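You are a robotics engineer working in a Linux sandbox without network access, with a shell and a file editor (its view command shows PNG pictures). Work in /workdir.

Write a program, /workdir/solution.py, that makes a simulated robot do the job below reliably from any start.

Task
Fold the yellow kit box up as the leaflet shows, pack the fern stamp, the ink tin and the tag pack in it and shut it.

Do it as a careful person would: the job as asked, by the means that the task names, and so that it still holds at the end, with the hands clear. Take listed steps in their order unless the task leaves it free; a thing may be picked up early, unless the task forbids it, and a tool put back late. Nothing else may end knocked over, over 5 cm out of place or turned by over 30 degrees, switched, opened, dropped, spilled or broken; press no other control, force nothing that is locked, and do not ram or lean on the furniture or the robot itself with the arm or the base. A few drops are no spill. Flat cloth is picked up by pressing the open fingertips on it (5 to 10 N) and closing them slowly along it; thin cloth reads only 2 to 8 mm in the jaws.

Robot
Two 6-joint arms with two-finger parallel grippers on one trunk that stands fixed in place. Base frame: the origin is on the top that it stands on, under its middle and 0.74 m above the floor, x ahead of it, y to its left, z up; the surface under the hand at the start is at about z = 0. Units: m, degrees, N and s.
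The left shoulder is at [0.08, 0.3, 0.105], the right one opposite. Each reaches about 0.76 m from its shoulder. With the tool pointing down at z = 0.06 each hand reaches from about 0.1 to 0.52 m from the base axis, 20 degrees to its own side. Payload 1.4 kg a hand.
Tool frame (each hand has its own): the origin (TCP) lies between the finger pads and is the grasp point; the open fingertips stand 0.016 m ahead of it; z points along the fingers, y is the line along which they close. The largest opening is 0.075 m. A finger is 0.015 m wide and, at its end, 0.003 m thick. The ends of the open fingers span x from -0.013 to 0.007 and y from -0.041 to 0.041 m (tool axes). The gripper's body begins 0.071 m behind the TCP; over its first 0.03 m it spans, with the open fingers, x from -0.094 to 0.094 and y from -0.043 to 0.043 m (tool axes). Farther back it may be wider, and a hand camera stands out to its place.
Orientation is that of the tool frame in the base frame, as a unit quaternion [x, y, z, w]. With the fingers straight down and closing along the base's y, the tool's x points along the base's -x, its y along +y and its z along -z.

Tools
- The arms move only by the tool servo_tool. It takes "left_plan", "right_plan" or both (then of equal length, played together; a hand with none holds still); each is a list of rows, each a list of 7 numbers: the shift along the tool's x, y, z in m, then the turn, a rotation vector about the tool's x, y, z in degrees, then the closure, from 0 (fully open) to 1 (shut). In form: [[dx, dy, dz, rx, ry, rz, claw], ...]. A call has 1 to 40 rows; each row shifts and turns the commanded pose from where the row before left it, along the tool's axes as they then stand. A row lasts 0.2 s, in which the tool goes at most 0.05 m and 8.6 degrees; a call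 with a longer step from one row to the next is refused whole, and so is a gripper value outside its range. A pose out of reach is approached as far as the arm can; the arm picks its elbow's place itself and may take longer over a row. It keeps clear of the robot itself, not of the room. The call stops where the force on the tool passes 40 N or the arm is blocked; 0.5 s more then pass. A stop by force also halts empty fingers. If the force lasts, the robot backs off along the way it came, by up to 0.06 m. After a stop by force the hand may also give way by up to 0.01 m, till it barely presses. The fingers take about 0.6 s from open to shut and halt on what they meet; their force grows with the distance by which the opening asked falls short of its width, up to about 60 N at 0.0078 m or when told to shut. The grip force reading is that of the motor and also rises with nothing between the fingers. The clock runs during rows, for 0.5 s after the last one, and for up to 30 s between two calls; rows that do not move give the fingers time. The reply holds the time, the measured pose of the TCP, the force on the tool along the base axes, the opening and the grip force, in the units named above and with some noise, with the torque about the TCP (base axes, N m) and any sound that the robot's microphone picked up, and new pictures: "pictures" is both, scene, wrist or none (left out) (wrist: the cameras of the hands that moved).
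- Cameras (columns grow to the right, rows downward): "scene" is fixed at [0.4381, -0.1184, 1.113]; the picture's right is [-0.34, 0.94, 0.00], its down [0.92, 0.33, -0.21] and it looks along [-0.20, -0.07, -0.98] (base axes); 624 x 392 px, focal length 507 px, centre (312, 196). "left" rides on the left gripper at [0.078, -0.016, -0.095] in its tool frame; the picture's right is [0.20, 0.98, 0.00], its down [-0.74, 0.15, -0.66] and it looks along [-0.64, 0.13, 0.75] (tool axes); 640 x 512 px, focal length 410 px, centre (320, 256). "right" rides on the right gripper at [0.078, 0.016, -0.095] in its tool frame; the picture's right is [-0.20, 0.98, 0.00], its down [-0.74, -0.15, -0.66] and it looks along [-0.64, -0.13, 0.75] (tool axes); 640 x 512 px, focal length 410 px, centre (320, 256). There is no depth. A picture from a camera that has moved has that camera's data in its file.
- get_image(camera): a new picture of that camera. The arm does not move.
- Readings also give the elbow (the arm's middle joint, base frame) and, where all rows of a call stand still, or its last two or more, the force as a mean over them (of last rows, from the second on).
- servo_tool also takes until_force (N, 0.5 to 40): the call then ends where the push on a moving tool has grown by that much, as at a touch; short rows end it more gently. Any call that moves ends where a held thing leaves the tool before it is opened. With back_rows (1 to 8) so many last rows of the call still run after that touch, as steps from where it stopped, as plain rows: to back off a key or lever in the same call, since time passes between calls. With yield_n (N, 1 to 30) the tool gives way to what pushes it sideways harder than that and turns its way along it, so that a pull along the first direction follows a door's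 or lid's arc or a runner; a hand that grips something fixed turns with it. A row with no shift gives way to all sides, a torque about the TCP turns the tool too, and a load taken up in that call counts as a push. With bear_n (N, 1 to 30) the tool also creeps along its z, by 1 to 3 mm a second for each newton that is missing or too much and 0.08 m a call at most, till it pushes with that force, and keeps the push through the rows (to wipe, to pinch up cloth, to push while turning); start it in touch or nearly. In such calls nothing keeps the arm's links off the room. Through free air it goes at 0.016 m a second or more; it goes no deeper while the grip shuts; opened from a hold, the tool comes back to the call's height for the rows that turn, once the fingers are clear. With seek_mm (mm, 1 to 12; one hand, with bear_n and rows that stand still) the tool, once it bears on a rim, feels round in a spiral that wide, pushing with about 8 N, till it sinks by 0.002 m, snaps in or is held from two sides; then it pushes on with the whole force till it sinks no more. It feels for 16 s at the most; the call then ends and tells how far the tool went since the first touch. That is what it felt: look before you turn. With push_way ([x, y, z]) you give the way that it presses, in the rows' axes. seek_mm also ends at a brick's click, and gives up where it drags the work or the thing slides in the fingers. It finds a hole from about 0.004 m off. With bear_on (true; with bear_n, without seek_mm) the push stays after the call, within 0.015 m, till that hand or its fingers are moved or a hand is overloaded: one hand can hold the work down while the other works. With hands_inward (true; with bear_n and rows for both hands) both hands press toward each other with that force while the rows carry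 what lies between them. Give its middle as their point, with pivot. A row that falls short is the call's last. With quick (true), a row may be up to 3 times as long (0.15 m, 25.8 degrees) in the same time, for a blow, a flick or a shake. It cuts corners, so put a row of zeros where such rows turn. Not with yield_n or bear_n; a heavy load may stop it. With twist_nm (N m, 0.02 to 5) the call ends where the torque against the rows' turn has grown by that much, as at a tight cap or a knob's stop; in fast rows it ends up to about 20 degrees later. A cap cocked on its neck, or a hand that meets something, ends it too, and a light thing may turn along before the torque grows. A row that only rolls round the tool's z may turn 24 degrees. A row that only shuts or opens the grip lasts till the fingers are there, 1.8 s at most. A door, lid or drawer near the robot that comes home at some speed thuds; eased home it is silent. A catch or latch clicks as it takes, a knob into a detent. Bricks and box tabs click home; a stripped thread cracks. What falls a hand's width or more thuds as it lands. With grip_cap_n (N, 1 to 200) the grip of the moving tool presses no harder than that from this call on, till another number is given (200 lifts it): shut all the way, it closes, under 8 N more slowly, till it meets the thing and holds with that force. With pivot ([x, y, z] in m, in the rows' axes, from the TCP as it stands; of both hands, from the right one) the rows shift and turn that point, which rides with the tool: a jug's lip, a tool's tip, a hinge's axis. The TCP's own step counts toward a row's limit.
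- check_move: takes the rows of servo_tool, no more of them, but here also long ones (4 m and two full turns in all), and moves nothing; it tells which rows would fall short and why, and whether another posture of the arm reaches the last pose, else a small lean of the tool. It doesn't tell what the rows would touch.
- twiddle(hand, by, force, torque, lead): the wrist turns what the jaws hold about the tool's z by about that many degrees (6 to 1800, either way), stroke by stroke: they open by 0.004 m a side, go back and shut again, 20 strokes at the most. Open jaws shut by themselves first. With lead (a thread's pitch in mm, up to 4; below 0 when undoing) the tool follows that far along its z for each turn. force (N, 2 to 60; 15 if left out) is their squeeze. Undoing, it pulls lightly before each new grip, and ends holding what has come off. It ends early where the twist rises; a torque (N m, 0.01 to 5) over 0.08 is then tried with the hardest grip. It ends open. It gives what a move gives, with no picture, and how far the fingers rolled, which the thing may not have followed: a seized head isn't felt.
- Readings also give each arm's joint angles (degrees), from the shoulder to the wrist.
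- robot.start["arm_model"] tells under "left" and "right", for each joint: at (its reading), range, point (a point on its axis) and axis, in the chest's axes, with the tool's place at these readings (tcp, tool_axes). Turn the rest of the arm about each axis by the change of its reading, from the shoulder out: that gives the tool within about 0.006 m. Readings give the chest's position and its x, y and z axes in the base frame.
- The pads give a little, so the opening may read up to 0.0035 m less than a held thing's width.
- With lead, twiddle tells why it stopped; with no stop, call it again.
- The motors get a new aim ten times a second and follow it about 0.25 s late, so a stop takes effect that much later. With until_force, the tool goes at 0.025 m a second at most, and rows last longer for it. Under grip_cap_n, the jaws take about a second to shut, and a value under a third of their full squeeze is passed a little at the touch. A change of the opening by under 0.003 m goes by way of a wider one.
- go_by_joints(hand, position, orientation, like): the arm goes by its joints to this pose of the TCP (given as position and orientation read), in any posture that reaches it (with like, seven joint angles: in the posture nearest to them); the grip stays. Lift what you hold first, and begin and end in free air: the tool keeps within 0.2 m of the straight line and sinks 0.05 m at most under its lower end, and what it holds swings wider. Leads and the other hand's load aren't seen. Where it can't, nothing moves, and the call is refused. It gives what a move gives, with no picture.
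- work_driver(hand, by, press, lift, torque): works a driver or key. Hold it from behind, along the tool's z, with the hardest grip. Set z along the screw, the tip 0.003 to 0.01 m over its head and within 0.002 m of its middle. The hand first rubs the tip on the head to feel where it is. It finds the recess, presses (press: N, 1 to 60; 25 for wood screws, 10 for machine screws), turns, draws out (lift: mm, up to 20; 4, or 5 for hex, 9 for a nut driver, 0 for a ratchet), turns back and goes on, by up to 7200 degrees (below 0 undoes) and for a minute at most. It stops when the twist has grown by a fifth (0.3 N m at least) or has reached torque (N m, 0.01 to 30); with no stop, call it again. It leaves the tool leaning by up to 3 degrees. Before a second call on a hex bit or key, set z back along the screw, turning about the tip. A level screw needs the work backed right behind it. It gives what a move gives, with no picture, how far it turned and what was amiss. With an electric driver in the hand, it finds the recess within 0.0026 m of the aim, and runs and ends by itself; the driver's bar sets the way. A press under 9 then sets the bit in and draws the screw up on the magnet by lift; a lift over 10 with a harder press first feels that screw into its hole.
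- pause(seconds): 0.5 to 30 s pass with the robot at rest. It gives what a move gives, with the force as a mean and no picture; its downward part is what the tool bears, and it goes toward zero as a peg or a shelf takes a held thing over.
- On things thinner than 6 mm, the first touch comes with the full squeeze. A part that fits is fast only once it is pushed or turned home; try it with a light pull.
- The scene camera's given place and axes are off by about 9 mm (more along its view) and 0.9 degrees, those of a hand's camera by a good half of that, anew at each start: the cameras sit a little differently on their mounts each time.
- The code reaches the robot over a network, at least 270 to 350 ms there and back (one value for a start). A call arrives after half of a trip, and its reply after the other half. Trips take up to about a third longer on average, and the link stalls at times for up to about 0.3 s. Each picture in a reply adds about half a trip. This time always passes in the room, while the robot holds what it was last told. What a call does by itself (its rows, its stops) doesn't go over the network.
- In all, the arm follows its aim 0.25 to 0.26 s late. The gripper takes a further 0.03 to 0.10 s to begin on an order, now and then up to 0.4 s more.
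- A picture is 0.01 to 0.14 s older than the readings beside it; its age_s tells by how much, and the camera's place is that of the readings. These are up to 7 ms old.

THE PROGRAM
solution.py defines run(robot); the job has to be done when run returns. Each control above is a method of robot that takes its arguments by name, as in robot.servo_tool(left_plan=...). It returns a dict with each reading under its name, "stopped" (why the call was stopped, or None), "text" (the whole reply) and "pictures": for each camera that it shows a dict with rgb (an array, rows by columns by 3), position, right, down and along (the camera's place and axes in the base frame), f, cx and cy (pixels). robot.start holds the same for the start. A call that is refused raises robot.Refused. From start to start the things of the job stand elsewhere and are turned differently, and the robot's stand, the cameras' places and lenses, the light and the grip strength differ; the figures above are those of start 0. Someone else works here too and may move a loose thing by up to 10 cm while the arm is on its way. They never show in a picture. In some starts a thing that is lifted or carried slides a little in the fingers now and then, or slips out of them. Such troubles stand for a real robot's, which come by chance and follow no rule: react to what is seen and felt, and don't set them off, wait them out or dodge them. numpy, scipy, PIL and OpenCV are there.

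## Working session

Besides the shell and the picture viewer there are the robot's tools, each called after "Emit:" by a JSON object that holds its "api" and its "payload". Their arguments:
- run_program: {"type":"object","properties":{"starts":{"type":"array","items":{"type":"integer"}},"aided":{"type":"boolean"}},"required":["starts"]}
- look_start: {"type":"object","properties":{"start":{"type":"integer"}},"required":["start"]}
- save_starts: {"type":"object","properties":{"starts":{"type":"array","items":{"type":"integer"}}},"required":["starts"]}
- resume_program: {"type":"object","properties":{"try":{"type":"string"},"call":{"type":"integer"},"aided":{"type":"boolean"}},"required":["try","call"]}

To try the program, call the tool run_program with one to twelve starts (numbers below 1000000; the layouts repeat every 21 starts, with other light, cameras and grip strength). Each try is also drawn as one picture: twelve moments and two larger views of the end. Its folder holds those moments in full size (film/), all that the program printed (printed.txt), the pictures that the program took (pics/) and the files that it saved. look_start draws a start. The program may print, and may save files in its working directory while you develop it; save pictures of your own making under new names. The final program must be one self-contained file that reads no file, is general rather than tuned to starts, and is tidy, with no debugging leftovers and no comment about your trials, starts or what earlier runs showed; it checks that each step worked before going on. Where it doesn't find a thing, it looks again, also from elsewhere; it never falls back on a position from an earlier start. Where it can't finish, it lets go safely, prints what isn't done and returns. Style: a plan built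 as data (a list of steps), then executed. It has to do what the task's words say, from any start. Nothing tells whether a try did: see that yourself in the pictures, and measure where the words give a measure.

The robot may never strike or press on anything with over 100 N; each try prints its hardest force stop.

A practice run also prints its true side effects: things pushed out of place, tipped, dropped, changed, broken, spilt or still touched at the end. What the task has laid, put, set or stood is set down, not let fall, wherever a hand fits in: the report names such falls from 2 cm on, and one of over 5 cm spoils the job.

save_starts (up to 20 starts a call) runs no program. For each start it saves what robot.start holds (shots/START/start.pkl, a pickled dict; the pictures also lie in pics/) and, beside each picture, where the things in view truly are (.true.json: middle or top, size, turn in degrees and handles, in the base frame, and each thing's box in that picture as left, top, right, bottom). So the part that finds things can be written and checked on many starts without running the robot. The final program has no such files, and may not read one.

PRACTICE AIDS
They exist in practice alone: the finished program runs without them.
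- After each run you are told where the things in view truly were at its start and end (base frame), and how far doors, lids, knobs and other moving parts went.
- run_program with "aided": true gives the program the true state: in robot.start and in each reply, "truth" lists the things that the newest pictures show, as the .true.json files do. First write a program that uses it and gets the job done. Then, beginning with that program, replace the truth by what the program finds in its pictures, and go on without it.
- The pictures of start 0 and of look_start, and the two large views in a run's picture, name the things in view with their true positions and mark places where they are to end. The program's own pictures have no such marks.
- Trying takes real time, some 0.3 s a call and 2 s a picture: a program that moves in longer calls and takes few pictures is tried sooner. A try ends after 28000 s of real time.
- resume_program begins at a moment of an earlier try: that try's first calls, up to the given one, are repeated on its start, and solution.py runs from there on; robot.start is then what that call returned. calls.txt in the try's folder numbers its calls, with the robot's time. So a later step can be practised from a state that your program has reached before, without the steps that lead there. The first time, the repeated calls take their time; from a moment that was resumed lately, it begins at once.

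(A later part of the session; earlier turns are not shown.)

```bash
cd /workdir && cat src/a_head.py
```

```text
"""Fold the kit box, pack the three goods into it and shut it.

Lengths are in mm, angles in degrees and forces in N.  The box frame lies in the
middle of the box's base, with x toward its right side, y toward the lid and z up.
"""
import re
from contextlib import suppress
from functools import partial
from typing import NamedTuple

import cv2
import numpy as np
from scipy.spatial.transform import Rotation

X, Y, Z = np.eye(3)
ZERO = np.zeros(3)
HANDS = ("left", "right")
SIDE = {"left": 1, "right": -1}
OTHER = {"left": "right", "right": "left"}


class Failure(Exception):
    """A step cannot be carried out."""


# ---------------------------------------------------------------- geometry

def sin(angle):
    return np.sin(np.radians(angle))


def cos(angle):
    return np.cos(np.radians(angle))


def atan2(y, x):
    return np.degrees(np.arctan2(y, x))


def wrap(angle, period=360):
    return (angle + period / 2) % period - period / 2


def vec(*values):
    return np.array(values, float)


def unit(v):
    return np.asarray(v, float) / np.linalg.norm(v)


def rot_x(angle):
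    c, s = cos(angle), sin(angle)
    return np.array([[1, 0, 0], [0, c, -s], [0, s, c]])


def rot_y(angle):
    c, s = cos(angle), sin(angle)
    return np.array([[c, 0, s], [0, 1, 0], [-s, 0, c]])


def rot_z(angle):
    c, s = cos(angle), sin(angle)
    return np.array([[c, -s, 0], [s, c, 0], [0, 0, 1]])


def turn(rotvec):
    return Rotation.from_rotvec(np.radians(rotvec)).as_matrix()


def rotvec_of(matrix):
    return np.degrees(Rotation.from_matrix(matrix).as_rotvec())


def frame(z, x):
    """Axes with the given z and with x as near to the given one as can be."""
    z = unit(z)
    x = unit(np.asarray(x, float) - z * (z @ x))
    return np.column_stack([x, np.cross(z, x), z])


def orthonormal(matrix):
    u, _, v = np.linalg.svd(matrix)
    return u @ v


# ---------------------------------------------------------------- the arms

JOINT_RANGE = np.array([[-148, 173], [-88, 118], [2, 175], [-88, 88], [2, 178], [-118, 118]], float)
JOINT_STIFFNESS = vec(63, 85, 80, 11, 11, 10) * 1000    # N mm / rad
JOINT_FRICTION = vec(.17, .48, .38, .17, .26, .26)      # how far a joint trails its command
UPPER_ARM, FOREARM, WRIST = vec(0, 0, 264), vec(245, 0, 60), vec(74, 0, 0)
WRIST_TO_TCP = vec(44, 0, 166.3)                        # tool axes
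MOST_GIVE = 104                                         # an arm this far behind its command is not yet blocked
FINGERTIP = 16
OPEN = 75


def arm_base(hand):
    return vec(60, 300 * SIDE[hand], 105)


def arm_links(hand, q):
    """Shoulder, elbow, both wrist points and TCP, and the tool's axes."""
    side = SIDE[hand]
    axes = rot_z(-side * q[0])
    points = [arm_base(hand) + 20 * axes[:, 0]]
    for pitch, link in ((q[1], UPPER_ARM), (q[2] - 90, FOREARM), (q[3], WRIST)):
        axes = axes @ rot_y(pitch)
        points.append(points[-1] + axes @ link)
    axes = axes @ rot_z(side * (q[4] - 90)) @ rot_x(-side * q[5]) @ rot_y(90)
    return points + [points[-1] + axes @ WRIST_TO_TCP], axes


def forward(hand, q):
    points, axes = arm_links(hand, q)
    return points[-1], axes


def inverse(hand, tcp, axes):
    """Joint angles for a pose, and their margin to the limits (below 0: out of reach)."""
    side = SIDE[hand]
    wrist = tcp - axes @ WRIST_TO_TCP - arm_base(hand)
    azimuth = atan2(wrist[1], wrist[0])
    local = rot_z(-azimuth) @ axes @ rot_y(-90)
    pitch = atan2(-local[2, 0], local[0, 0])
    yaw = np.degrees(np.arcsin(np.clip(local[1, 0], -1, 1)))
    rest = rot_z(-yaw) @ rot_y(-pitch) @ local
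    out = np.hypot(*wrist[:2]) - 20 - WRIST[0] * cos(pitch)
    up = wrist[2] + WRIST[0] * sin(pitch)
    a, b = UPPER_ARM[2], np.linalg.norm(FOREARM)
    stretch = (out * out + up * up - a * a - b * b) / (2 * a * b)
    bend = np.degrees(np.arccos(np.clip(stretch, -1, 1)))
    shoulder = atan2(out, up) - atan2(b * sin(bend), a + b * cos(bend))
    elbow = bend + atan2(FOREARM[2], FOREARM[0])
    q = vec(-side * azimuth, shoulder, elbow, pitch - shoulder - elbow + 90,
            90 + side * yaw, -side * atan2(rest[2, 1], rest[1, 1]))
    return q, min((q - JOINT_RANGE[:, 0]).min(), (JOINT_RANGE[:, 1] - q).min(), (.97 - stretch) * 100)


def jacobian(hand, q, offset):
    """Shift of a point of the tool per radian of each joint."""
    def place(angles):
        tcp, axes = forward(hand, angles)
        return tcp + axes @ offset
    here = place(q)
    return np.column_stack([(place(q + .01 * d) - here) / np.radians(.01) for d in np.eye(6)])


def read_pose(reply, hand):
    return (np.array(reply[hand + "_position"]) * 1000,
            Rotation.from_quat(reply[hand + "_orientation"]).as_matrix())


def read_joints(reply, hand):
    return inverse(hand, *read_pose(reply, hand))[0]


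class Aim(NamedTuple):
    """Where a hand is meant to be and how hard it is meant to push."""
    point: np.ndarray           # a fingertip, or the middle between the two
    axes: np.ndarray
    opening: float = 0
    finger: float = 0           # the fingertip at point: 1 or -1 along the tool's y
    force: np.ndarray = ZERO
    squeeze: bool = False       # the jaws are told to shut, whatever their opening

    @property
    def offset(self):
        return vec(0, self.finger * self.opening / 2, FINGERTIP)

    @property
    def tcp(self):
        return self.point - self.axes @ self.offset

    def but(self, shift=ZERO, **changes):
        return self._replace(point=self.point + shift, **changes)

    def joints(self, hand, offsets=np.zeros(6)):
        """The joint angles to ask for, so that the soft arm gives the force at the point."""
        aim = self
        hinge = unit(np.cross(Z, arm_base(hand) - self.point))
        for _ in range(12):     # where the wrist falls short, the hand rolls back or leans toward its shoulder
            q, margin = inverse(hand, aim.tcp, aim.axes)
            if self.force.any():
                q = q + np.degrees(jacobian(hand, q, self.offset).T @ self.force / JOINT_STIFFNESS)
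            margin = min(margin, JOINT_RANGE[3, 1] - q[3] + offsets[3])
            if margin > 2:
                return q
            axis = SIDE[hand] * np.sign(q[5]) * aim.axes[:, 2] if abs(q[5]) > JOINT_RANGE[5, 1] - 2 else hinge
            aim = aim.but(axes=turn(axis * min(6, 2.5 - margin)) @ aim.axes)
        raise Failure(f"the {hand} hand cannot reach {self.point.round()}")

    def toward(self, goal, share):
        start = self.tcp + self.axes @ self._replace(finger=goal.finger).offset
        return goal._replace(
            point=start + (goal.point - start) * share,
            axes=self.axes @ turn(rotvec_of(self.axes.T @ goal.axes) * share),
            opening=self.opening + (goal.opening - self.opening) * share,
            force=self.force + (goal.force - self.force) * share)


class Arms:
    """Moves the hands, making up for joint offsets, sag and friction."""

    def __init__(self, robot):
        self.robot = robot
        self.reply = robot.start
        self.offsets = {hand: np.zeros(6) for hand in HANDS}    # true minus read angles
        self.jaws = {hand: OPEN for hand in HANDS}
        self.command = {hand: read_pose(self.reply, hand) for hand in HANDS}
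        self.aim, self.joints, self.sag, self.heading = {}, {}, {}, {}
        self.heard = ""
        for hand in HANDS:
            self.rest(hand)

    def true_joints(self, hand):
        return read_joints(self.reply, hand) + self.offsets[hand]

    def opening(self, hand):
        return self.reply[hand + "_width"] * 1000

    def force(self, hand):
        return np.array(self.reply[hand + "_contact_force"])

    def actual(self, hand):
        """Where the point that was last aimed has got to."""
        tcp, axes = forward(hand, self.true_joints(hand))
        return tcp + axes @ self.aim[hand].offset

    def rest(self, hand):
        """Take the pose that the hand has as its aim."""
        self._check_command([hand], 4)
        self.joints[hand] = inverse(hand, *self.command[hand])[0] + self.offsets[hand]
        self.sag[hand] = self.heading[hand] = np.zeros(6)
        tcp, axes = forward(hand, self.true_joints(hand))
        self.aim[hand] = Aim(tcp + FINGERTIP * axes[:, 2], axes, self.jaws[hand])

    def move(self, paths, step=25, **options):
        """Lead the hands along straight lines through their aims, in step with each other."""
        paths = {hand: [path] if isinstance(path, Aim) else path for hand, path in paths.items()}
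        rows = {hand: [] for hand in paths}
        last = {hand: self.aim[hand] for hand in paths}
        for i in range(max(map(len, paths.values()))):
            goals = {hand: path[min(i, len(path) - 1)] for hand, path in paths.items()}
            count = max(max(self._row_count(hand, last[hand].joints(hand), goal.joints(hand), step),
                            int(abs(goal.opening - last[hand].opening) * 2 / step))
                        for hand, goal in goals.items())
            for hand, goal in goals.items():
                for k in range(1, count + 1):
                    aim = last[hand].toward(goal, k / count)
                    rows[hand].append((aim.joints(hand, self.offsets[hand]), 0 if aim.squeeze else aim.opening))
            last = goals
        self._play(rows, last, options)

    def swing(self, goals):
        """Take the hands through free air to their aims by turning the joints evenly."""
        ends = {hand: goal.joints(hand, self.offsets[hand]) for hand, goal in goals.items()}
        count = 1
        while True:
            ways = {hand: np.linspace(self.joints[hand], end, count + 1) for hand, end in ends.items()}
            if all(self._row_count(hand, a, b, 35) == 1
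                   for hand, way in ways.items() for a, b in zip(way, way[1:])):
                break
            count += 1 + count // 6
        self._play({hand: [(q, 0 if goal.squeeze else goal.opening) for q in ways[hand][1:]]
                    for hand, goal in goals.items()}, goals, {})
        self._check_command(goals, 2.8)

    def settle(self, hands, within=1.5):
        """In free air, work off what the hands lack to their aims."""
        for _ in range(3):
            off = [h for h in hands if np.linalg.norm(self.actual(h) - self.aim[h].point) > within]
            if not off:
                return
            for hand in off:
                asked = inverse(hand, *self.command[hand])[0] - JOINT_FRICTION * self.heading[hand]
                self.sag[hand] = np.clip(asked - read_joints(self.reply, hand), -2.5, 2.5)
            self.move({hand: self.aim[hand] for hand in off})

    def fits(self, hand, aim):
        """Whether the robot's own body leaves the hand room at an aim."""
        tcp, axes = self.command[hand]
        row = [*(axes.T @ (aim.tcp - tcp) / 1000).tolist(), *rotvec_of(axes.T @ aim.axes).tolist(), 0.]
        return "no clear posture" not in self.robot.check_move(**{hand + "_plan": [row]})["text"]

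    def wait(self, seconds):
        self._receive(self.robot.pause(seconds=seconds))

    @staticmethod
    def _row_count(hand, start, end, step):
        (p, a), (q, b) = forward(hand, start), forward(hand, end)
        return int(max(np.linalg.norm(q - p) / step, np.linalg.norm(rotvec_of(a.T @ b)) / min(7, step / 2))) + 1

    def _row(self, hand, q, jaws):
        self.heading[hand] = np.clip(self.heading[hand] + (q - self.joints[hand]) / .25, -1, 1)
        self.joints[hand] = q
        q = q - self.offsets[hand] + self.sag[hand] + JOINT_FRICTION * self.heading[hand]
        goal, goal_axes = forward(hand, np.clip(q, JOINT_RANGE[:, 0] + .5, JOINT_RANGE[:, 1] - .5))
        tcp, axes = self.command[hand]
        shift, twist = axes.T @ (goal - tcp), rotvec_of(axes.T @ goal_axes)
        scale = 1 / max(1, np.linalg.norm(shift) / 49, np.linalg.norm(twist) / 8.5)
        self.command[hand] = tcp + axes @ shift * scale, axes @ turn(twist * scale)
        if abs(jaws - self.jaws[hand]) > 3.2 or jaws in (0, OPEN):   # smaller changes open the jaws first
            self.jaws[hand] = jaws
        return [*(shift * scale / 1000).tolist(), *(twist * scale).tolist(),
                float(np.clip(1 - self.jaws[hand] / OPEN, 0, 1))]

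    def _play(self, rows, goals, options):
        self.aim.update(goals)
        self._check_command(rows, 7)
        while count := len(next(iter(rows.values()))):
            played = self._call({hand: way[:40] for hand, way in rows.items()}, options)
            if stop := self.reply["stopped"]:
                self.command = {hand: read_pose(self.reply, hand) for hand in HANDS}
                slipped = re.search(r"row (\d+).*left the tool", stop)
                if not slipped:
                    raise Failure(stop)
                played = min(int(slipped[1]), max(1, count - 3))
                for hand in HANDS:      # card that gives way in the jaws halts both arms
                    rows.setdefault(hand, [(self.joints[hand], self.jaws[hand])] * count)
            rows = {hand: way[played:] for hand, way in rows.items()}

    def _call(self, rows, options):
        """Play the rows up to the first that falls short; gives how many were played."""
        plans, commands = {}, {hand: [self.command[hand]] for hand in rows}
        for hand, way in rows.items():
            for row in way:
                plans.setdefault(hand + "_plan", []).append(self._row(hand, *row))
                commands[hand].append(self.command[hand])
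        self._receive(self.robot.servo_tool(**plans, **options))
        short = re.search(r"(\w+) hand out of reach.*row (\d+).*short by ([\d.]+) m and ([\d.]+)", self.reply["text"])
        if not short:
            return 40
        hand, played, lack = short[1], int(short[2]), float(short[3]) * 1000
        self.command.update({hand: commands[hand][played] for hand in rows})
        before, asked = (Aim(tcp + FINGERTIP * axes[:, 2], axes) for tcp, axes in commands[hand][played - 1:played + 1])
        reached = asked.toward(before, min(1, lack / max(1, np.linalg.norm(asked.tcp - before.tcp))))
        self.command[hand] = reached.tcp, reached.axes
        if lack > 10 or float(short[4]) > 5:
            raise Failure(f"the {hand} arm cannot go where it should")
        return played

    def _receive(self, reply):
        self.reply = reply
        self.heard += reply["text"]

    def _check_command(self, hands, within):
        """The robot gives up a command that it cannot follow; an unloaded hand shows what took its place."""
        for hand in hands:
            q = read_joints(self.reply, hand)
            if np.linalg.norm(self.force(hand)) < 4 and np.abs(inverse(hand, *self.command[hand])[0] - q).max() > within:
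                self.command[hand] = forward(hand, q + JOINT_FRICTION * self.heading[hand])
                self.sag[hand] = np.zeros(6)
```

```bash
cd /workdir && cat src/d_job.py
```

```text
# ---------------------------------------------------------------- the job

def lean(toward, angle):
    """The way the fingers point when the hand's top leans so far toward a level direction."""
    return -cos(angle) * Z - sin(angle) * unit(toward)


def parked(hand):
    """An aim at which a hand is out of the other one's way."""
    return Aim(vec(330, 290 * SIDE[hand], 170), frame(lean(-X, 15), -X))


def sweep(name, angles):
    return [{name: angle} for angle in angles]


class Job:
    """The robot, and what it knows about the box."""

    WATCH = {"left": ((-60, 200, 150), -40), "right": ((-100, -140, 150), 25)}   # place and heading

    def __init__(self, robot):
        self.robot = robot
        self.arms = Arms(robot)
        self.tracker = Tracker(robot.start)
        self.obstacles = None
        self.snag = None            # the places of cloth that is joined to the blank
        self.heap = None            # where that cloth belongs
        self.packed = set()
        self.room_to_left = 0       # the table is free up to this y

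    @property
    def folds(self):
        return self.tracker.folds

    @property
    def axes(self):
        return rot_z(self.tracker.pose[2])

    def point(self, local):
        return vec(*self.tracker.pose[:2], 0) + self.axes @ local

    def aim(self, point, pointing, camera_side, opening=0, finger=ZERO, force=ZERO, squeeze=False):
        """An aim told in the box frame; finger picks the fingertip that lies that way."""
        axes = frame(pointing, camera_side)
        return Aim(self.point(point), self.axes @ axes, opening, np.sign(axes[:, 1] @ finger),
                   self.axes @ force, squeeze)

    def shoot(self, name):
        return Shot(name, self.robot.get_image(camera=name)["pictures"][name], self.arms.reply)

    def learn(self, shots, doubts=(), reach=50):
        seen = self.tracker.update(shots, doubts, reach) > .5
        self.arms.offsets = {hand: self.tracker.state[where] for hand, where in Tracker.OFFSETS.items()}
        return seen

    def glance(self, hand, moved=()):
        """Take the box's place, and the folds that have moved, anew from a hand that is about to work on it."""
        before = self.tracker.pose.copy()
        self.tracker.expect_pose(5)
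        self.tracker.expect_folds({name: self.folds[name] + 4 for name in moved}, 8)
        if not self.learn([self.shoot(hand)], [sweep(name, range(0, 50, 4)) for name in moved]) \
                or np.linalg.norm(self.tracker.pose - before) > 20:
            raise Failure("the box is not where it was")

    def watch(self, hand, centre=None):
        """The aim from which a hand overlooks the work."""
        if centre is None:
            centre = vec(max(self.tracker.pose[0], 270), self.tracker.pose[1], 0)
        place, heading = self.WATCH[hand]
        back = -rot_z(heading)[:, 0]
        return Aim(np.clip(centre, (240, -160, 0), (350, -20, 0)) + place, frame(lean(back, 12), back))

    def stand_back(self, hands=HANDS):
        self.arms.swing({hand: self.watch(hand) for hand in hands})

    def stand_aside(self, farther=0):
        """Take both arms out of the scene camera's view of the work."""
        aims = {}
        for hand, place in (("left", vec(330, 330 + 20 * farther, 200)), ("right", vec(170 - 40 * farther, -620, 200))):
            back = (arm_base(hand) - place) * (1, 1, 0)
            aims[hand] = Aim(place, frame(lean(back, 25), back), OPEN)
        self.arms.swing(aims)

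    def inspect(self, expected=None, doubts=()):
        """Step back and measure the box with all three cameras."""
        self.stand_back()
        self.arms.wait(.5)
        self.measure([self.shoot(name) for name in ("scene", *HANDS)], expected, doubts)

    def measure(self, shots, expected, doubts):
        """Fit the box to pictures, as expected or else as it was; search for it if need be."""
        before = self.tracker.pose
        shapes = [expected, {name: self.folds[name] for name in expected}] if expected else [{}]
        for scope in ((), (130, 21), (250, 60), (1000, 180)):
            for folds in shapes:
                self.tracker.expect_folds(folds)
                self.tracker.expect_pose(12)
                if scope:
                    self.tracker.search(shots[0], before, *scope)
                if self.learn(shots, doubts):
                    return
        self.tracker.expect_pose(12, before)
        raise Failure("the box cannot be made out")

    def recover(self, doubts):
        """After a mishap, let go and see how the box is now, if need be with the arms out of the view."""
        self.let_go()
        if self.obstacles is None:
            return
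        try:
            self.inspect(doubts=doubts)
        except Failure:
            self.stand_aside()
            self.measure([self.shoot("scene")], None, doubts)
            self.inspect(doubts=doubts)

    def let_go(self):
        """Take the pressure off, open the hands and lift them clear."""
        arms = self.arms
        for hand in sorted(HANDS, key=lambda hand: np.linalg.norm(arms.aim[hand].force)):
            arms.rest(hand)
            with suppress(Failure):
                arms.swing({hand: arms.aim[hand]})
                if arms.opening(hand) > arms.jaws[hand] + 1:
                    arms.move({hand: [arms.aim[hand].but(opening=min(OPEN, arms.opening(hand) + 14))] * 3})
        for hand in 2 * sorted(HANDS, key=lambda hand: -arms.aim[hand].point[2]):
            aim = arms.aim[hand]
            out = aim.but(-aim.axes[:, 2] * np.clip(110 - aim.point[2], 0, 85))
            rise = max(0, 150 - out.point[2])
            with suppress(Failure):     # the other hand may be in the way until it is lifted
                arms.move({hand: [out, out.but(rise * (Z + .5 * SIDE[hand] * Y))]})
            arms.rest(hand)


# ---------------------------------------------------------------- finding and placing the blank

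WORK = vec(320, -62, -90)           # the box is folded with its lid away from the robot
LID_WORK = vec(200, -62, -90)       # here the lid too lies on the table
PACKING = vec(305, -50, -90), 160   # and here a hand fits between the box and the robot
TABLE_X = 425                       # the table reaches at least this far
BLANK_MIDDLE = 55 * Y
MOST_PULL = 23                      # on cloth that has caught on the blank
STRAIGHT = 3                        # a route begins with so many poses in a straight line


def obstacle_map(shot, camera, blank):
    """What stands on the table besides the blank."""
    x, y = np.meshgrid(GRID_X, GRID_Y, indexing="ij")
    free_view = from_above(shot.hidden | blank, camera, outside=1) == 0
    colour = np.log(from_above(shot.rgb, camera) + 5)
    colour -= np.median(colour[free_view & (np.abs(x - 240) < 170) & (np.abs(y + 80) < 220)], 0)
    things = ((np.ptp(colour, axis=2) > .3) | (colour.mean(2) < -.36)) & (x < TABLE_X)
    things |= (from_above(shot.yellow, camera) > .5) & (x < TABLE_X + 40)
    things = cv2.morphologyEx((things & free_view).astype("u1"), cv2.MORPH_OPEN, np.ones((4, 4)))
    return cv2.morphologyEx(things, cv2.MORPH_CLOSE, np.ones((15, 15))) > 0


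def yellow_patch(shot, camera, points):
    """The yellow pixels that hang together with most of these points."""
    labels = cv2.connectedComponents(grown(shot.yellow > .5, 1))[1]
    column, row = np.clip(camera.project(points), 0, np.array(labels.shape[::-1]) - 1).astype(int).T
    return labels == 1 + np.bincount(labels[row, column], minlength=2)[1:].argmax()


def places_of(chart):
    rows, columns = np.nonzero(chart)
    return np.c_[GRID_X[rows], GRID_Y[columns], 0 * rows]


def survey(job, shot):
    """Note what stands round the blank, and what cloth is joined to its flap."""
    camera = job.tracker.camera(shot)
    outlines = [outline @ job.axes.T + job.point(ZERO) for outline in panel_corners(job.folds)]
    blank = grown(camera.cover(shot.light.shape, outlines), 2)
    job.obstacles = obstacle_map(shot, camera, blank)
    blocked = job.obstacles[(GRID_X > 150) & (GRID_X < TABLE_X)].sum(0) > 3
    job.room_to_left = GRID_Y[blocked & (GRID_Y > 30)].min(initial=400)
    joined = yellow_patch(shot, camera, np.array([outline.mean(0) for outline in outlines])) > grown(blank, 2)
    cloth = places_of(from_above(joined, camera, 15) > .5)
    job.snag = cloth if len(cloth) > 80 else None
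    if job.heap is None and job.snag is not None:
        job.heap = np.median(cloth, 0)


def find_blank(job, attempt):
    """Find the blank from above, then learn the errors of the arms and cameras on it."""
    arms, tracker = job.arms, job.tracker
    arms.move({hand: arms.aim[hand].but(50 * Z) for hand in HANDS})
    job.stand_aside(attempt)
    scene = job.shoot("scene")
    if tracker.search(scene) < .7 or not job.learn([scene], reach=24):
        raise Failure("the flat box is not to be seen")
    for hand in HANDS:
        shots = []
        nearest = next(y for y in range(60 * SIDE[hand] - 40, 900, 10)
                       if np.linalg.norm((job.point(y * Y) - arm_base(hand))[:2]) > 255)
        for target, height, swivel in ((0, 130, 0), (70, 90, -30), (30, 70, 35)):
            centre = job.point((nearest + target) * Y)
            back = unit((arm_base(hand) - centre) * (1, 1, 0))
            camera_side = rot_z(swivel * SIDE[hand]) @ back
            view = Aim(centre + 20 * camera_side + height * Z, frame(lean(back, 16), camera_side), OPEN)
            if not shots:
                arms.swing({hand: view.but(50 * Z)})
            arms.move({hand: [view] * 3})
            shots.append(job.shoot(hand))
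        tracker.fit_mount(hand, shots)
        if not job.learn(shots, reach=110):
            raise Failure(f"the {hand} hand's camera does not make out the box")
        arms.move({hand: view.but(80 * Z)})
        arms.swing({hand: job.watch(hand).but(70 * Y * (hand == "left"))})
    survey(job, scene)


def route(job, goal):
    """Poses that draw the blank straight out from what may lie on its lid, then take it to a goal by a free way."""
    def hazard(part, margin):
        distance = cv2.distanceTransform((~(job.obstacles & part)).astype("u1"), cv2.DIST_L2, 5) * CELL
        return np.maximum(1 - distance / margin, 0) ** 2

    start = job.tracker.pose
    angle = wrap(goal[2] - start[2])
    yaws = start[2] + angle * np.r_[np.zeros(STRAIGHT + 1), np.linspace(0, 1, int(abs(angle) / 7) + 2), 1, 1]
    left, right = hazard(GRID_Y > 60, 60), hazard(GRID_Y <= 60, 24)
    xs, ys = GRID_X[::2], GRID_Y[::2]
    cost = (xs[:, None] - start[0]) ** 2. + (ys - start[1]) ** 2.
    sideways = (xs[:, None] - start[0]) * cos(start[2]) + (ys - start[1]) * sin(start[2])
    costs = []
    for number, yaw in enumerate(yaws):
        for axis in (0, 1):
            cost = np.min([np.roll(cost, k, axis) + .25 * k * k for k in range(-8, 9)], 0)
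        flat = number <= STRAIGHT
        outline = stencil([corners @ rot_z(yaw).T for corners in panel_corners(job.folds)], 330)
        beyond = xs + (rot_z(yaw) @ BLANK_MIDDLE)[0] - (TABLE_X - 45)
        cost = cost + overlap((12 if flat else 4) * left + 8 * right, outline)[::2, ::2] \
            + 40 * np.maximum(beyond, 0)[:, None] + flat * sideways ** 2
        costs.append(cost)
    poses = [vec(*goal[:2], yaws[-1])]
    for yaw, cost in zip(yaws[::-1], costs[::-1]):
        away = ((xs[:, None] - poses[0][0]) ** 2 + (ys - poses[0][1]) ** 2) / (2 * CELL) ** 2
        row, column = np.unravel_index((cost + .25 * away).argmin(), cost.shape)
        poses.insert(0, vec(xs[row], ys[column], yaw))
    poses = np.array([start] + poses[1:])
    poses[1:-1] = (poses[:-2] + 2 * poses[1:-1] + poses[2:]) / 4
    return poses


def take_wall(job, grip, back=0):
    """Take the box by its right side wall; gives the way by which the hand is to leave."""
    arms, hand = job.arms, "right"
    middle = SIDE_X + 30 * cos(job.folds["right side"])

    def astride(height, opening, x=middle):
        return job.aim((x, 0, height), lean(-Y, back), -Y, opening)

    arms.swing({hand: astride(110, 44)})
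    job.glance(hand)
    arms.move({hand: astride(62, 44)}, grip_cap_n=grip)
    arms.settle([hand], 3)
    arms.move({hand: [astride(14, 44), astride(14, 20)] + [astride(14, 0, SIDE_X)] * 3}, step=14)
    if not 0 < arms.opening(hand) < 7:
        raise Failure("the side wall is not in the hand")
    return lambda: {hand: [astride(14, 0, SIDE_X), astride(14, 20, SIDE_X + 3), astride(14, 44), astride(110, 44)]}


def carrying(job, pose, lift=0, pitch=0, back=0):
    """The aim at which the hand on the side wall has the box at a pose, lifted and with its lid pitched up."""
    job.tracker.expect_pose(10, pose)
    tilt = rot_x(pitch) @ rot_y((95 - job.folds["right side"]) * min(1, lift / 42))
    return job.aim(tilt @ (SIDE_X, 0, 17) + lift * Z, tilt @ lean(-Y, back), tilt @ -Y)


def slide(job, poses):
    """Take the box through the poses; in a turn its lid is raised."""
    away = take_wall(job, 30)
    raised = (np.arange(len(poses)) > STRAIGHT) * np.clip(np.abs(poses[:, 2] - poses[-1, 2]) / 25 - .3, 0, 1)
    job.arms.move({"right": [carrying(job, pose, 42 * share, 9 * share) for pose, share in zip(poses, raised)]}, step=8)
    job.arms.move(away(), step=14)


def pose_with(local, place, yaw):
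    """The pose at which a point of the box lies at a place."""
    return vec(*(place - rot_z(yaw) @ local)[:2], yaw)


def draw_out(job):
    """Draw the flap back from the cloth as far as there is room."""
    edge, yaw = (FLAP_Y + FLAP_DEPTH) * Y, job.tracker.pose[2]
    room = cv2.distanceTransform((~(job.obstacles & (GRID_Y < 0))).astype("u1"), cv2.DIST_L2, 5) * CELL
    corners = np.vstack(panel_corners(job.folds))
    merits = {}
    for swivel in range(-15, 31, 3):
        for back in range(20, 61, 10):
            pose = pose_with(edge + back * Y, job.point(edge), yaw + swivel)
            clearance = sample(room, cell_of(corners @ rot_z(pose[2]).T + pose)[None]).min()
            merits[tuple(pose)] = back + 3 * min(clearance, 10) - abs(swivel) / 2 - max(0, abs(pose[0] - 285) - 55)
    slide(job, np.linspace(job.tracker.pose, max(merits, key=merits.get), STRAIGHT + 1))


def tug(job, on_flap):
    """Pinch the cloth where it has caught on a corner of the flap and draw the box off it; tells if they came apart."""
    arms, start, lift, back = job.arms, job.tracker.pose, 125, 25
    cloth = (job.snag - job.point(ZERO)) @ job.axes
    corner = vec(65, FLAP_Y + FLAP_DEPTH, 0)
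    if (np.linalg.norm(cloth - corner, axis=1) < 24).sum() < 12:
        corner[0] = -65
    spot, opening = (corner * (.74, 1, 1) - 16 * Y, 48) if on_flap else (corner + 22 * Y, OPEN)
    pinch = job.aim(spot + 3 * Z, -Z, Y + .4 * X, opening)
    heap = pinch.but(job.heap - pinch.point + (0, -45, 50), opening=0)
    anchor = heap.but((0, 85, lift - 40))
    line = unit((anchor.point - (420, -300, 0)) * (1, 1, 0))
    yaw = atan2(-line[0], line[1]) - 15 + corner[0] / 13

    def apart(distance, tension=0):
        pose = pose_with(corner, anchor.point - distance * line, yaw)
        return carrying(job, pose, lift, 0, back).but(force=-tension * line)

    arms.swing({"left": pinch.but(150 * Z)})
    away = take_wall(job, 200, back)
    arms.move({"left": [pinch.but(10 * Z), pinch.but(force=-3 * Z), pinch.but(force=-3 * Z, opening=0)]})
    tension = 0
    with suppress(Failure):     # whatever comes of the pull, both things have to be laid down
        arms.move({"left": [pinch.but(lift * Z, opening=0), anchor],
                   "right": [carrying(job, start, lift, 0, back), apart(90)]})
        for distance in range(125, 340, 35):
            tension = max(0, arms.force("right") @ line)
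            if tension > MOST_PULL or distance > 160 and tension < 3:
                break
            arms.move({"right": apart(distance, tension)})
    if tension > MOST_PULL:
        arms.move({"right": arms.aim["right"]})
        arms.move({"left": [anchor, heap], "right": [apart(90), carrying(job, start, 45, 0, back)]})
    with suppress(Failure):
        arms.move({"left": [heap, *[heap.but(opening=OPEN)] * 2, heap.but(130 * Z, opening=OPEN)]})
    shot = job.shoot("scene")
    camera = job.tracker.camera(shot)
    lid = np.array([job.point((x, y, arms.aim["right"].point[2] - 25)) for x in (-50, 0, 50) for y in (150, 200, 250)])
    parted = tension <= MOST_PULL and not (yellow_patch(shot, camera, lid) & yellow_patch(shot, camera, job.snag)).any()
    heights = lift if parted else 45, 0
    arms.move({"right": [carrying(job, start, height, height / 25, back) for height in heights]}, step=14)
    arms.move(away(), step=14)
    return parted


def free_flap(job, attempt):
    job.arms.swing({"left": parked("left")})
    parted = tug(job, attempt % 2) if attempt else draw_out(job)
    job.inspect({name: job.folds[name] for name in ("right side", "back wall", "lid")})
    job.stand_aside()
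    shot = job.shoot("scene")
    job.tracker.mark_arms(shot)
    survey(job, shot)
    if parted:
        job.snag = None


def fitted(job, goal, room):
    """A pose moved to the right as far as it takes to have that much room on its left."""
    return vec(goal[0], np.clip(job.room_to_left - room, goal[1] - 55, goal[1]), goal[2])


def lies_at(job, goal, room):
    error = wrap(job.tracker.pose - fitted(job, goal, room), vec(9000, 9000, 360))
    return (np.abs(error) < (14, 12, 4)).all()


def place_box(job, attempt, goal, room):
    start, goal = job.tracker.pose, fitted(job, goal, room)
    job.arms.swing({"left": parked("left")})
    slide(job, route(job, goal) if abs(goal[2] - start[2]) > 10 else np.linspace(start, goal, STRAIGHT + 1))
    job.inspect({"right side": job.folds["right side"]})
```

```bash
cd /workdir; cat dev/tap.py dev/devrun.py | cut -c1-260; echo ======; cat dev/dry.py | cut -c1-220; echo =====; grep -n "class Shot" -A22 src/c_vision.py; grep -n "class Tracker" -A32 src/c_vision.py; cat runs/099_start60/pics/299_right.json | tr -d ' \n' | cut -c1-600; ls shots | tr '\n' ' '
```

```text
import sys,pickle,inspect,time
_T0=time.time()
class Tap:
    "logs every call"
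    def __init__(s,robot,n=0):
        s.robot=robot;s.start=robot.start;s.Refused=robot.Refused;s.n=n;s.log=[];s.T={};s.shown={};s.quiet=False;s.lastc={};s.keep=s.fresh=None;s.truth(s.start)
    def truth(s,r):
        o=''
        for t in sorted(r.get('truth',[]),key=lambda t:t['name']):
            n=t['name']
            if 'now' in t and 'yellow' in n:k=''.join(w[0] for w in n.split()[3:]).upper();v=np.array([t['now']]);s.T[k]=t['now']
            elif n in('yellow kit box','fern stamp','ink tin','tag pack','goods board','yellow t-shirt'):k=n.split()[-1];v=s.T[k]=np.array([*np.array(t['centre'])*1000,t.get('yaw',0),t.get('tilt',0)])
            else:continue
            if k not in s.shown:s.shown[k]=v if len(v)>1 else v*0
            if np.abs(s.shown[k]-v).max()>(1.4 if len(v)>1 or abs(v[0])>3 or k[-1]=='E' else .6):o+=f" {k}={','.join(f'{a:.0f}' for a in v.round()+0)}";s.shown[k]=v
        return o
    def __getattr__(s,name):
        if name.startswith('__') or name=='robot':raise AttributeError(name)
        def call(**k):
            if time.time()-_T0>60*globals().get('LIMIT',65):raise RuntimeError('real time limit')
            st=[f for f in inspect.stack(0)[1:] if f.function not in('_call','_play','move','swing','wait','<module>','<listcomp>','shoot','<dictcomp>')];tag=st[0].function
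            if s.log and s.keep and s.log[-1]['tag']!='x' and s.fresh:s.log[-1]['keep']=s.fresh
            s.fresh=None;r=getattr(s.robot,name)(**k);s.n+=1;o=f"#{s.n} {tag} t{r.get('t',0):.0f}"
            for h in('left','right'):
                if h+'_plan' in k and name!='check_move':o+=f" {h[0]}F{','.join(f'{a:.0f}' for a in np.round(r[h+'_contact_force'])+0)} w{r[h+'_width']*1000:.0f}"
            tr=s.truth(r);c={a:round(v) for a,v in r.get('contacts',{}).items() if any(p in a for p in('root','body','motor','rod','cam','wrist','fore','upper','mast','mount','shirt')) and a!='shirt-table'}
            c,s.lastc={a:v for a,v in c.items() if v>s.lastc.get(a,0)*1.5+1},c
            snd=[l for l in r.get('text','').split('\n') if any(w in l.lower() for w in('sound','click','thud','heard'))]
            if not s.quiet and (tr or c or snd or r.get('stopped')):print(o,tr,c or '',r.get('stopped') or '',*snd)
            s.log.append(dict(n=s.n,tag=tag,r=r,T=dict(s.T),line=o,keep=s.keep and s.keep()));return r
        return call

import traceback,zlib
def _short(n):return {'flap':'LF','left wing':'LLW','right wing':'RLW'}.get(n) or ''.join(w[0] for w in n.split()).upper()
def _snap(job):
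    cp=lambda o,*skip:{k:v for k,v in o.__dict__.items() if k not in skip}
    a=cp(job.arms,'robot','reply','heard');a['aim']={h:tuple(v) for h,v in a['aim'].items()};t=cp(job.tracker)
    for k in('mounts','given_mounts'):t[k]={h:tuple(v) for h,v in t[k].items()}
    return zlib.compress(pickle.dumps((cp(job,'robot','arms','tracker'),a,t,job.robot.T)))
def _restore(blob,robot):
    j,a,t,T=pickle.loads(zlib.decompress(blob));job=Job.__new__(Job);job.__dict__.update({'packed':set(),'snag':None,**j});job.robot=robot
    job.arms=Arms.__new__(Arms);job.arms.__dict__.update(a,robot=robot,heard='',aim={h:Aim(*v) for h,v in a['aim'].items()})
    job.tracker=Tracker.__new__(Tracker);job.tracker.__dict__.update(t,**{k:{h:Camera(*v) for h,v in t[k].items()} for k in('mounts','given_mounts')})
    if robot:robot.T={**T,**robot.T};robot.shown={k:np.atleast_1d(v) for k,v in robot.T.items()};job.arms.reply=robot.start if 'left_position' in robot.start else robot.pause(seconds=.5)
    return job
_final_run=run;_learn=Job.learn;_update=Tracker.update;_carry=carry_out
def run(robot,resume=None,main=None,out='out.txt',quiet=False):
    resume=resume or globals().get('RESUME');main=main or globals().get('MAIN');so=sys.stdout
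    if out:sys.stdout=open(out,'w')
    tap=Tap(robot,resume[0] if resume else 0);tap.quiet=quiet;job=_restore(resume[1],tap) if resume else Job(tap);tap.keep=lambda:_snap(job);fits=[]
    def update(s,shots,doubts=(),reach=50):
        f0=s.folds;sd=dict(zip(FOLDS,np.diag(s.cov)[s.ANGLES]**.5));fits.append(dict(n=tap.n,k=len(shots),keep=_snap(job),doubts=doubts,reach=reach))
        sh=_update(s,shots,doubts,reach);T=dict(tap.T);o=''
        if 'IW' in T and 'WT' in T:T['IW']=T['IW']+T['WT']
        e=wrap(s.pose-T['box'][[0,1,3]]) if 'box' in T else s.pose
        for n,v in s.folds.items():
            t=T.get(_short(n))
            if sd[n]>3 or (t is not None and abs(t-v)>4):o+=f" {_short(n)}~{v:.0f}"+(f"({t:.0f})" if t is not None and abs(t-v)>2 else '')
        if o or sh<.7 or ('box' in T and np.abs(e).max()>3) or ('box' not in T and len(shots)>2):print(f"   @{tap.n} see{len(shots)} {sh:.2f} {e[0]:.1f},{e[1]:.1f},{e[2]:.1f}{o}")
        return sh
    Tracker.update=update
    def learn(s,*a,**k):r=_learn(s,*a,**k);tap.fresh=_snap(job);return r
    Job.learn=learn
    def carry(job,step):
        if tap.log:tap.log[-1]['keep']=_snap(job)
        if 'HOOK' in globals():HOOK(job,step)
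        print(f'== @{tap.n} {step.name} [{(time.time()-_T0)/60:.0f}m]');return _carry(job,step._replace(tries=min(step.tries,globals().get('TRIES',5))))
    globals()['carry_out']=carry
    try:(main or steps())(job)
    except Exception:print(traceback.format_exc()[-700:])
    finally:
        if tap.log:tap.log[-1]['keep']=_snap(job)
        print(f'== @{tap.n} end t={job.arms.reply["t"]}')
        if out:pickle.dump(tap.log,open('log.pkl','wb'));pickle.dump(fits,open('fits.pkl','wb'));sys.stdout.close();sys.stdout=so
    return job
def steps(first='',last=None):
    def main(job):
        a=[first in s.name for s in PLAN].index(True)
        for s in PLAN[a:]:
            if not carry_out(job,s):print('NOT DONE',s.name);return False
            if last and last in s.name:break
        return True
    return main
def P(job,label,hand,*keys):
    T=job.robot.T;b=T['box'];B=rot_z(b[3]);O=vec(b[0],b[1],0);A=job.arms;f=lambda v,d=1:','.join(f'{a:.{d}f}' for a in v)
    print(f"#{job.robot.n} t{A.reply['t']:.0f} {label} act {f((A.actual(hand)-O)@B)} lag {f((A.aim[hand].point-A.actual(hand))@B,0)} z {f((forward(hand,A.true_joints(hand))[1][:,2]@B*57.3)[:2],0)} F {f(A.force(hand)@B,0)} w{A.opening(hand):.1f} g{A.reply[hand+
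def stepwise(job,*K,hands=('right',),skip=('hold_down','settle','rub_up','lift_edge')):
    A=job.arms
    def move(s,paths,step=25,**o):
        h=list(paths)[0]
        if len(paths)>1 or h not in hands or inspect.stack(0)[1].function in skip:return _move(s,paths,step,**o)
        p=paths[h];p=[p] if isinstance(p,Aim) else p;q=job.robot.quiet;job.robot.quiet=True;i=0
        while i<len(p):
            n=1
            while i+n<len(p) and p[i+n] is p[i]:n+=1
            try:_move(s,{h:p[i:i+n]},step,**o)
            finally:P(job,'',h,*K);print(*[l+'\n' for l in s.reply['text'].split('\n') if any(w in l.lower() for w in('sound','click','heard'))],end='')
            i+=n
        job.robot.quiet=q
    Arms.move=move
_move=Arms.move
def stepwise2(job,*K,pics=()):
    def move(s,paths,step=25,**o):
        if len(paths)<2 or inspect.stack(0)[1].function=='settle':return _move(s,paths,step,**o)
        job.robot.quiet=True;f=lambda v:','.join(f'{a:.0f}' for a in v)
        L=paths['left'];same=lambda i:i+1<len(L) and np.allclose(L[i].point,L[i+1].point) and np.allclose(L[i].force,L[i+1].force);i0=0
        for i in range(len(L)):
            if same(i):continue
            _move(s,{h:p[i0:i+1] for h,p in paths.items()},step,**o);i0=i+1
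            for c in pics:job.shoot(c)
            T=job.robot.T;b=T['box'];B=rot_z(b[3]);O=vec(b[0],b[1],0)+job.gauge;o_=''
            for h in HANDS:
                a=(s.actual(h)-O)@B;l=(a-on_lid(T['BW'],T['L'],0,0))@rot_x(T['BW']+T['L']);o_+=f" |{f(a)} r,d {f(l[1:])} lag {f((s.aim[h].point-s.actual(h))@B)}"
            print(f"#{job.robot.n}{o_} box {f(b[[0,1,3]])}",*[f'{k}={T.get(k,0):.0f}' for k in K])
        job.robot.quiet=False
    job.gauge=vec(*(job.tracker.pose[:2]-job.robot.T['box'][:2]),0);Arms.move=move
======
# kinematic dry run: dry(pose,folds,fn)
exec(open('/workdir/dev/cl.py').read())
def dry(pose,folds,action,label=''):
    job=Job(S);A=job.arms;T=job.tracker;T.expect_pose(1,vec(*pose));T.expect_folds(folds);W={};job.room_to_left=400
    job.glance=lambda *a,**k:None;A.settle=lambda *a,**k:None;A.wait=lambda s:None;A.actual=lambda h:A.aim[h].point;A.opening=lambda h:5
    def insp(expected=None,doubts=(),**k):job.stand_back();T.expect_folds(expected or {})
    job.inspect=insp
    def play(rows,goals,options):
        tag=[f.function for f in inspect.stack(0)[1:] if f.function not in('move','swing')][0];A.aim.update(goals)
        def note(k,v,lim,txt=''):
            if v<min(lim,W.get((tag,k),(999,))[0]):W[tag,k]=(round(v),txt)
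        for h,g in goals.items():note('lean'+h[0],-np.linalg.norm(rotvec_of(forward(h,g.but(force=ZERO).joints(h))[1].T@g.axes)),-2)
        n=max(map(len,rows.values()))
        for i in sorted({*range(n-1,-1,-max(2,n//6))}):
            for h in HANDS:
                if h in rows:A.joints[h]=rows[h][i][0];A.jaws[h]=rows[h][i][1]
                q=A.aim[h].but(force=ZERO).joints(h) if np.linalg.norm(A.aim[h].force)>4 else A.joints[h]
                S.d.qpos[S.qa[h]]=np.radians(q-SM.Q0);S.d.qpos[S.fa[h]]=A.jaws[h]/2000
                p,R=forward(h,q);c=p+R@(98,-16*SIDE[h],-105)
                if c[2]<220:note('cam'+h[0],np.linalg.norm((c-arm_base(h))[:2]),112)
            mujoco.mj_kinematics(S.m,S.d);d=dist(G['l'],G['r']);note('arms',d[0],42,d[1]+'-'+d[2]);d=dist(G['l']+G['r'],G['m']);note('mast',d[0],42,d[1])
    for h in HANDS:A.aim[h]=job.watch(h);A.joints[h]=A.aim[h].joints(h)
    A._play=play
    try:action(job)
    except Failure as e:print('FAIL',e)
    print(label,pose,'; '.join(f'{a} {b} {v[0]} {v[1]}' for (a,b),v in W.items()))
=====
37:class Shot:
38-    """A picture with the readings that go with it."""
39-
40-    def __init__(self, name, picture, reply):
41-        self.name = name
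42-        self.camera = Camera(orthonormal(np.array([picture[key] for key in ("right", "down", "along")])),
43-                             np.array(picture["position"]) * 1000, picture["f"],
44-                             vec(picture["cx"], picture["cy"]) - .5)
45-        self.joints = {hand: read_joints(reply, hand) for hand in HANDS}
46-        self.openings = {hand: reply[hand + "_width"] * 1000 for hand in HANDS}
47-        self.rgb = cv2.GaussianBlur(np.asarray(picture["rgb"], "f4"), (0, 0), .7)
48-        red, green, blue = cv2.split(self.rgb)
49-        self.yellow = np.clip(((np.minimum(red, green * 1.2) - blue) / (red + 6) - .42) / .2, 0, 1)
50-        self.light = (red + green) / 2 + 4
51-        self.hidden = np.zeros(self.light.shape, "u1")
52-
53-
54-def sample(image, pixels):
55-    pixels = pixels.astype("f4")
56-    return cv2.remap(image, pixels[..., 0], pixels[..., 1], cv2.INTER_LINEAR, borderMode=cv2.BORDER_REPLICATE)
57-
58-
59-def grown(mask, pixels):
267:class Tracker:
268-    """Estimates the box's pose and folds together with the errors of the arms and cameras."""
269-
270-    BOX, SCENE, ANGLES = np.arange(3), np.arange(3, 9), np.arange(21, 21 + len(FOLDS))
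271-    OFFSETS = {"left": np.arange(9, 15), "right": np.arange(15, 21)}
272-    OFFSET_SPREAD = vec(1, 1, 1, 2.2, 2.2, 2.2)
273-    SHOT_SPREAD = vec(.7, .7, .7, .25, .25, .25)
274-
275-    def __init__(self, start):
276-        self.state = np.zeros(21 + len(FOLDS))
277-        spread = np.r_[30, 30, 5, 6, 6, 12, .6, .6, .6, self.OFFSET_SPREAD, self.OFFSET_SPREAD, [.3] * len(FOLDS)]
278-        self.cov = np.diag(spread ** 2)
279-        self.given_mounts = {}
280-        for hand in HANDS:
281-            tcp, axes = read_pose(start, hand)
282-            self.given_mounts[hand] = Shot(hand, start["pictures"][hand], start).camera.within(axes, tcp)
283-        self.mounts = dict(self.given_mounts)
284-
285-    @property
286-    def pose(self):
287-        return self.state[self.BOX]
288-
289-    @property
290-    def folds(self):
291-        return dict(zip(FOLDS, self.state[self.ANGLES]))
292-
293-    def reset(self, indices, values, spread):
294-        self.state[indices] = values
295-        self.cov[indices] = 0
296-        self.cov[:, indices] = 0
297-        self.cov[indices, indices] = np.square(spread)
298-
299-    def expect_pose(self, spread, pose=None):
{"position":[0.1554,-0.1936,0.2079],"right":[-0.9688,0.2266,-0.1002],"down":[0.0194,0.4726,0.8811],"along":[0.2471,0.8516,-0.4622],"f":410.2,"cx":320.0,"cy":256.0,"age_s":0.109}
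0 1 10 11 12 13 14 15 16 17 18 19 2 20 21 22 23 24 25 26 27 28 29 3 30 31 32 33 34 35 36 37 38 39 4 5 6 7 8 9 
```

Emit:
{"api": "save_starts", "payload": {"starts": [60]}}

```text
shots/60: start.pkl, pics/000_scene.true.json, pics/000_right.true.json, pics/000_left.true.json
```

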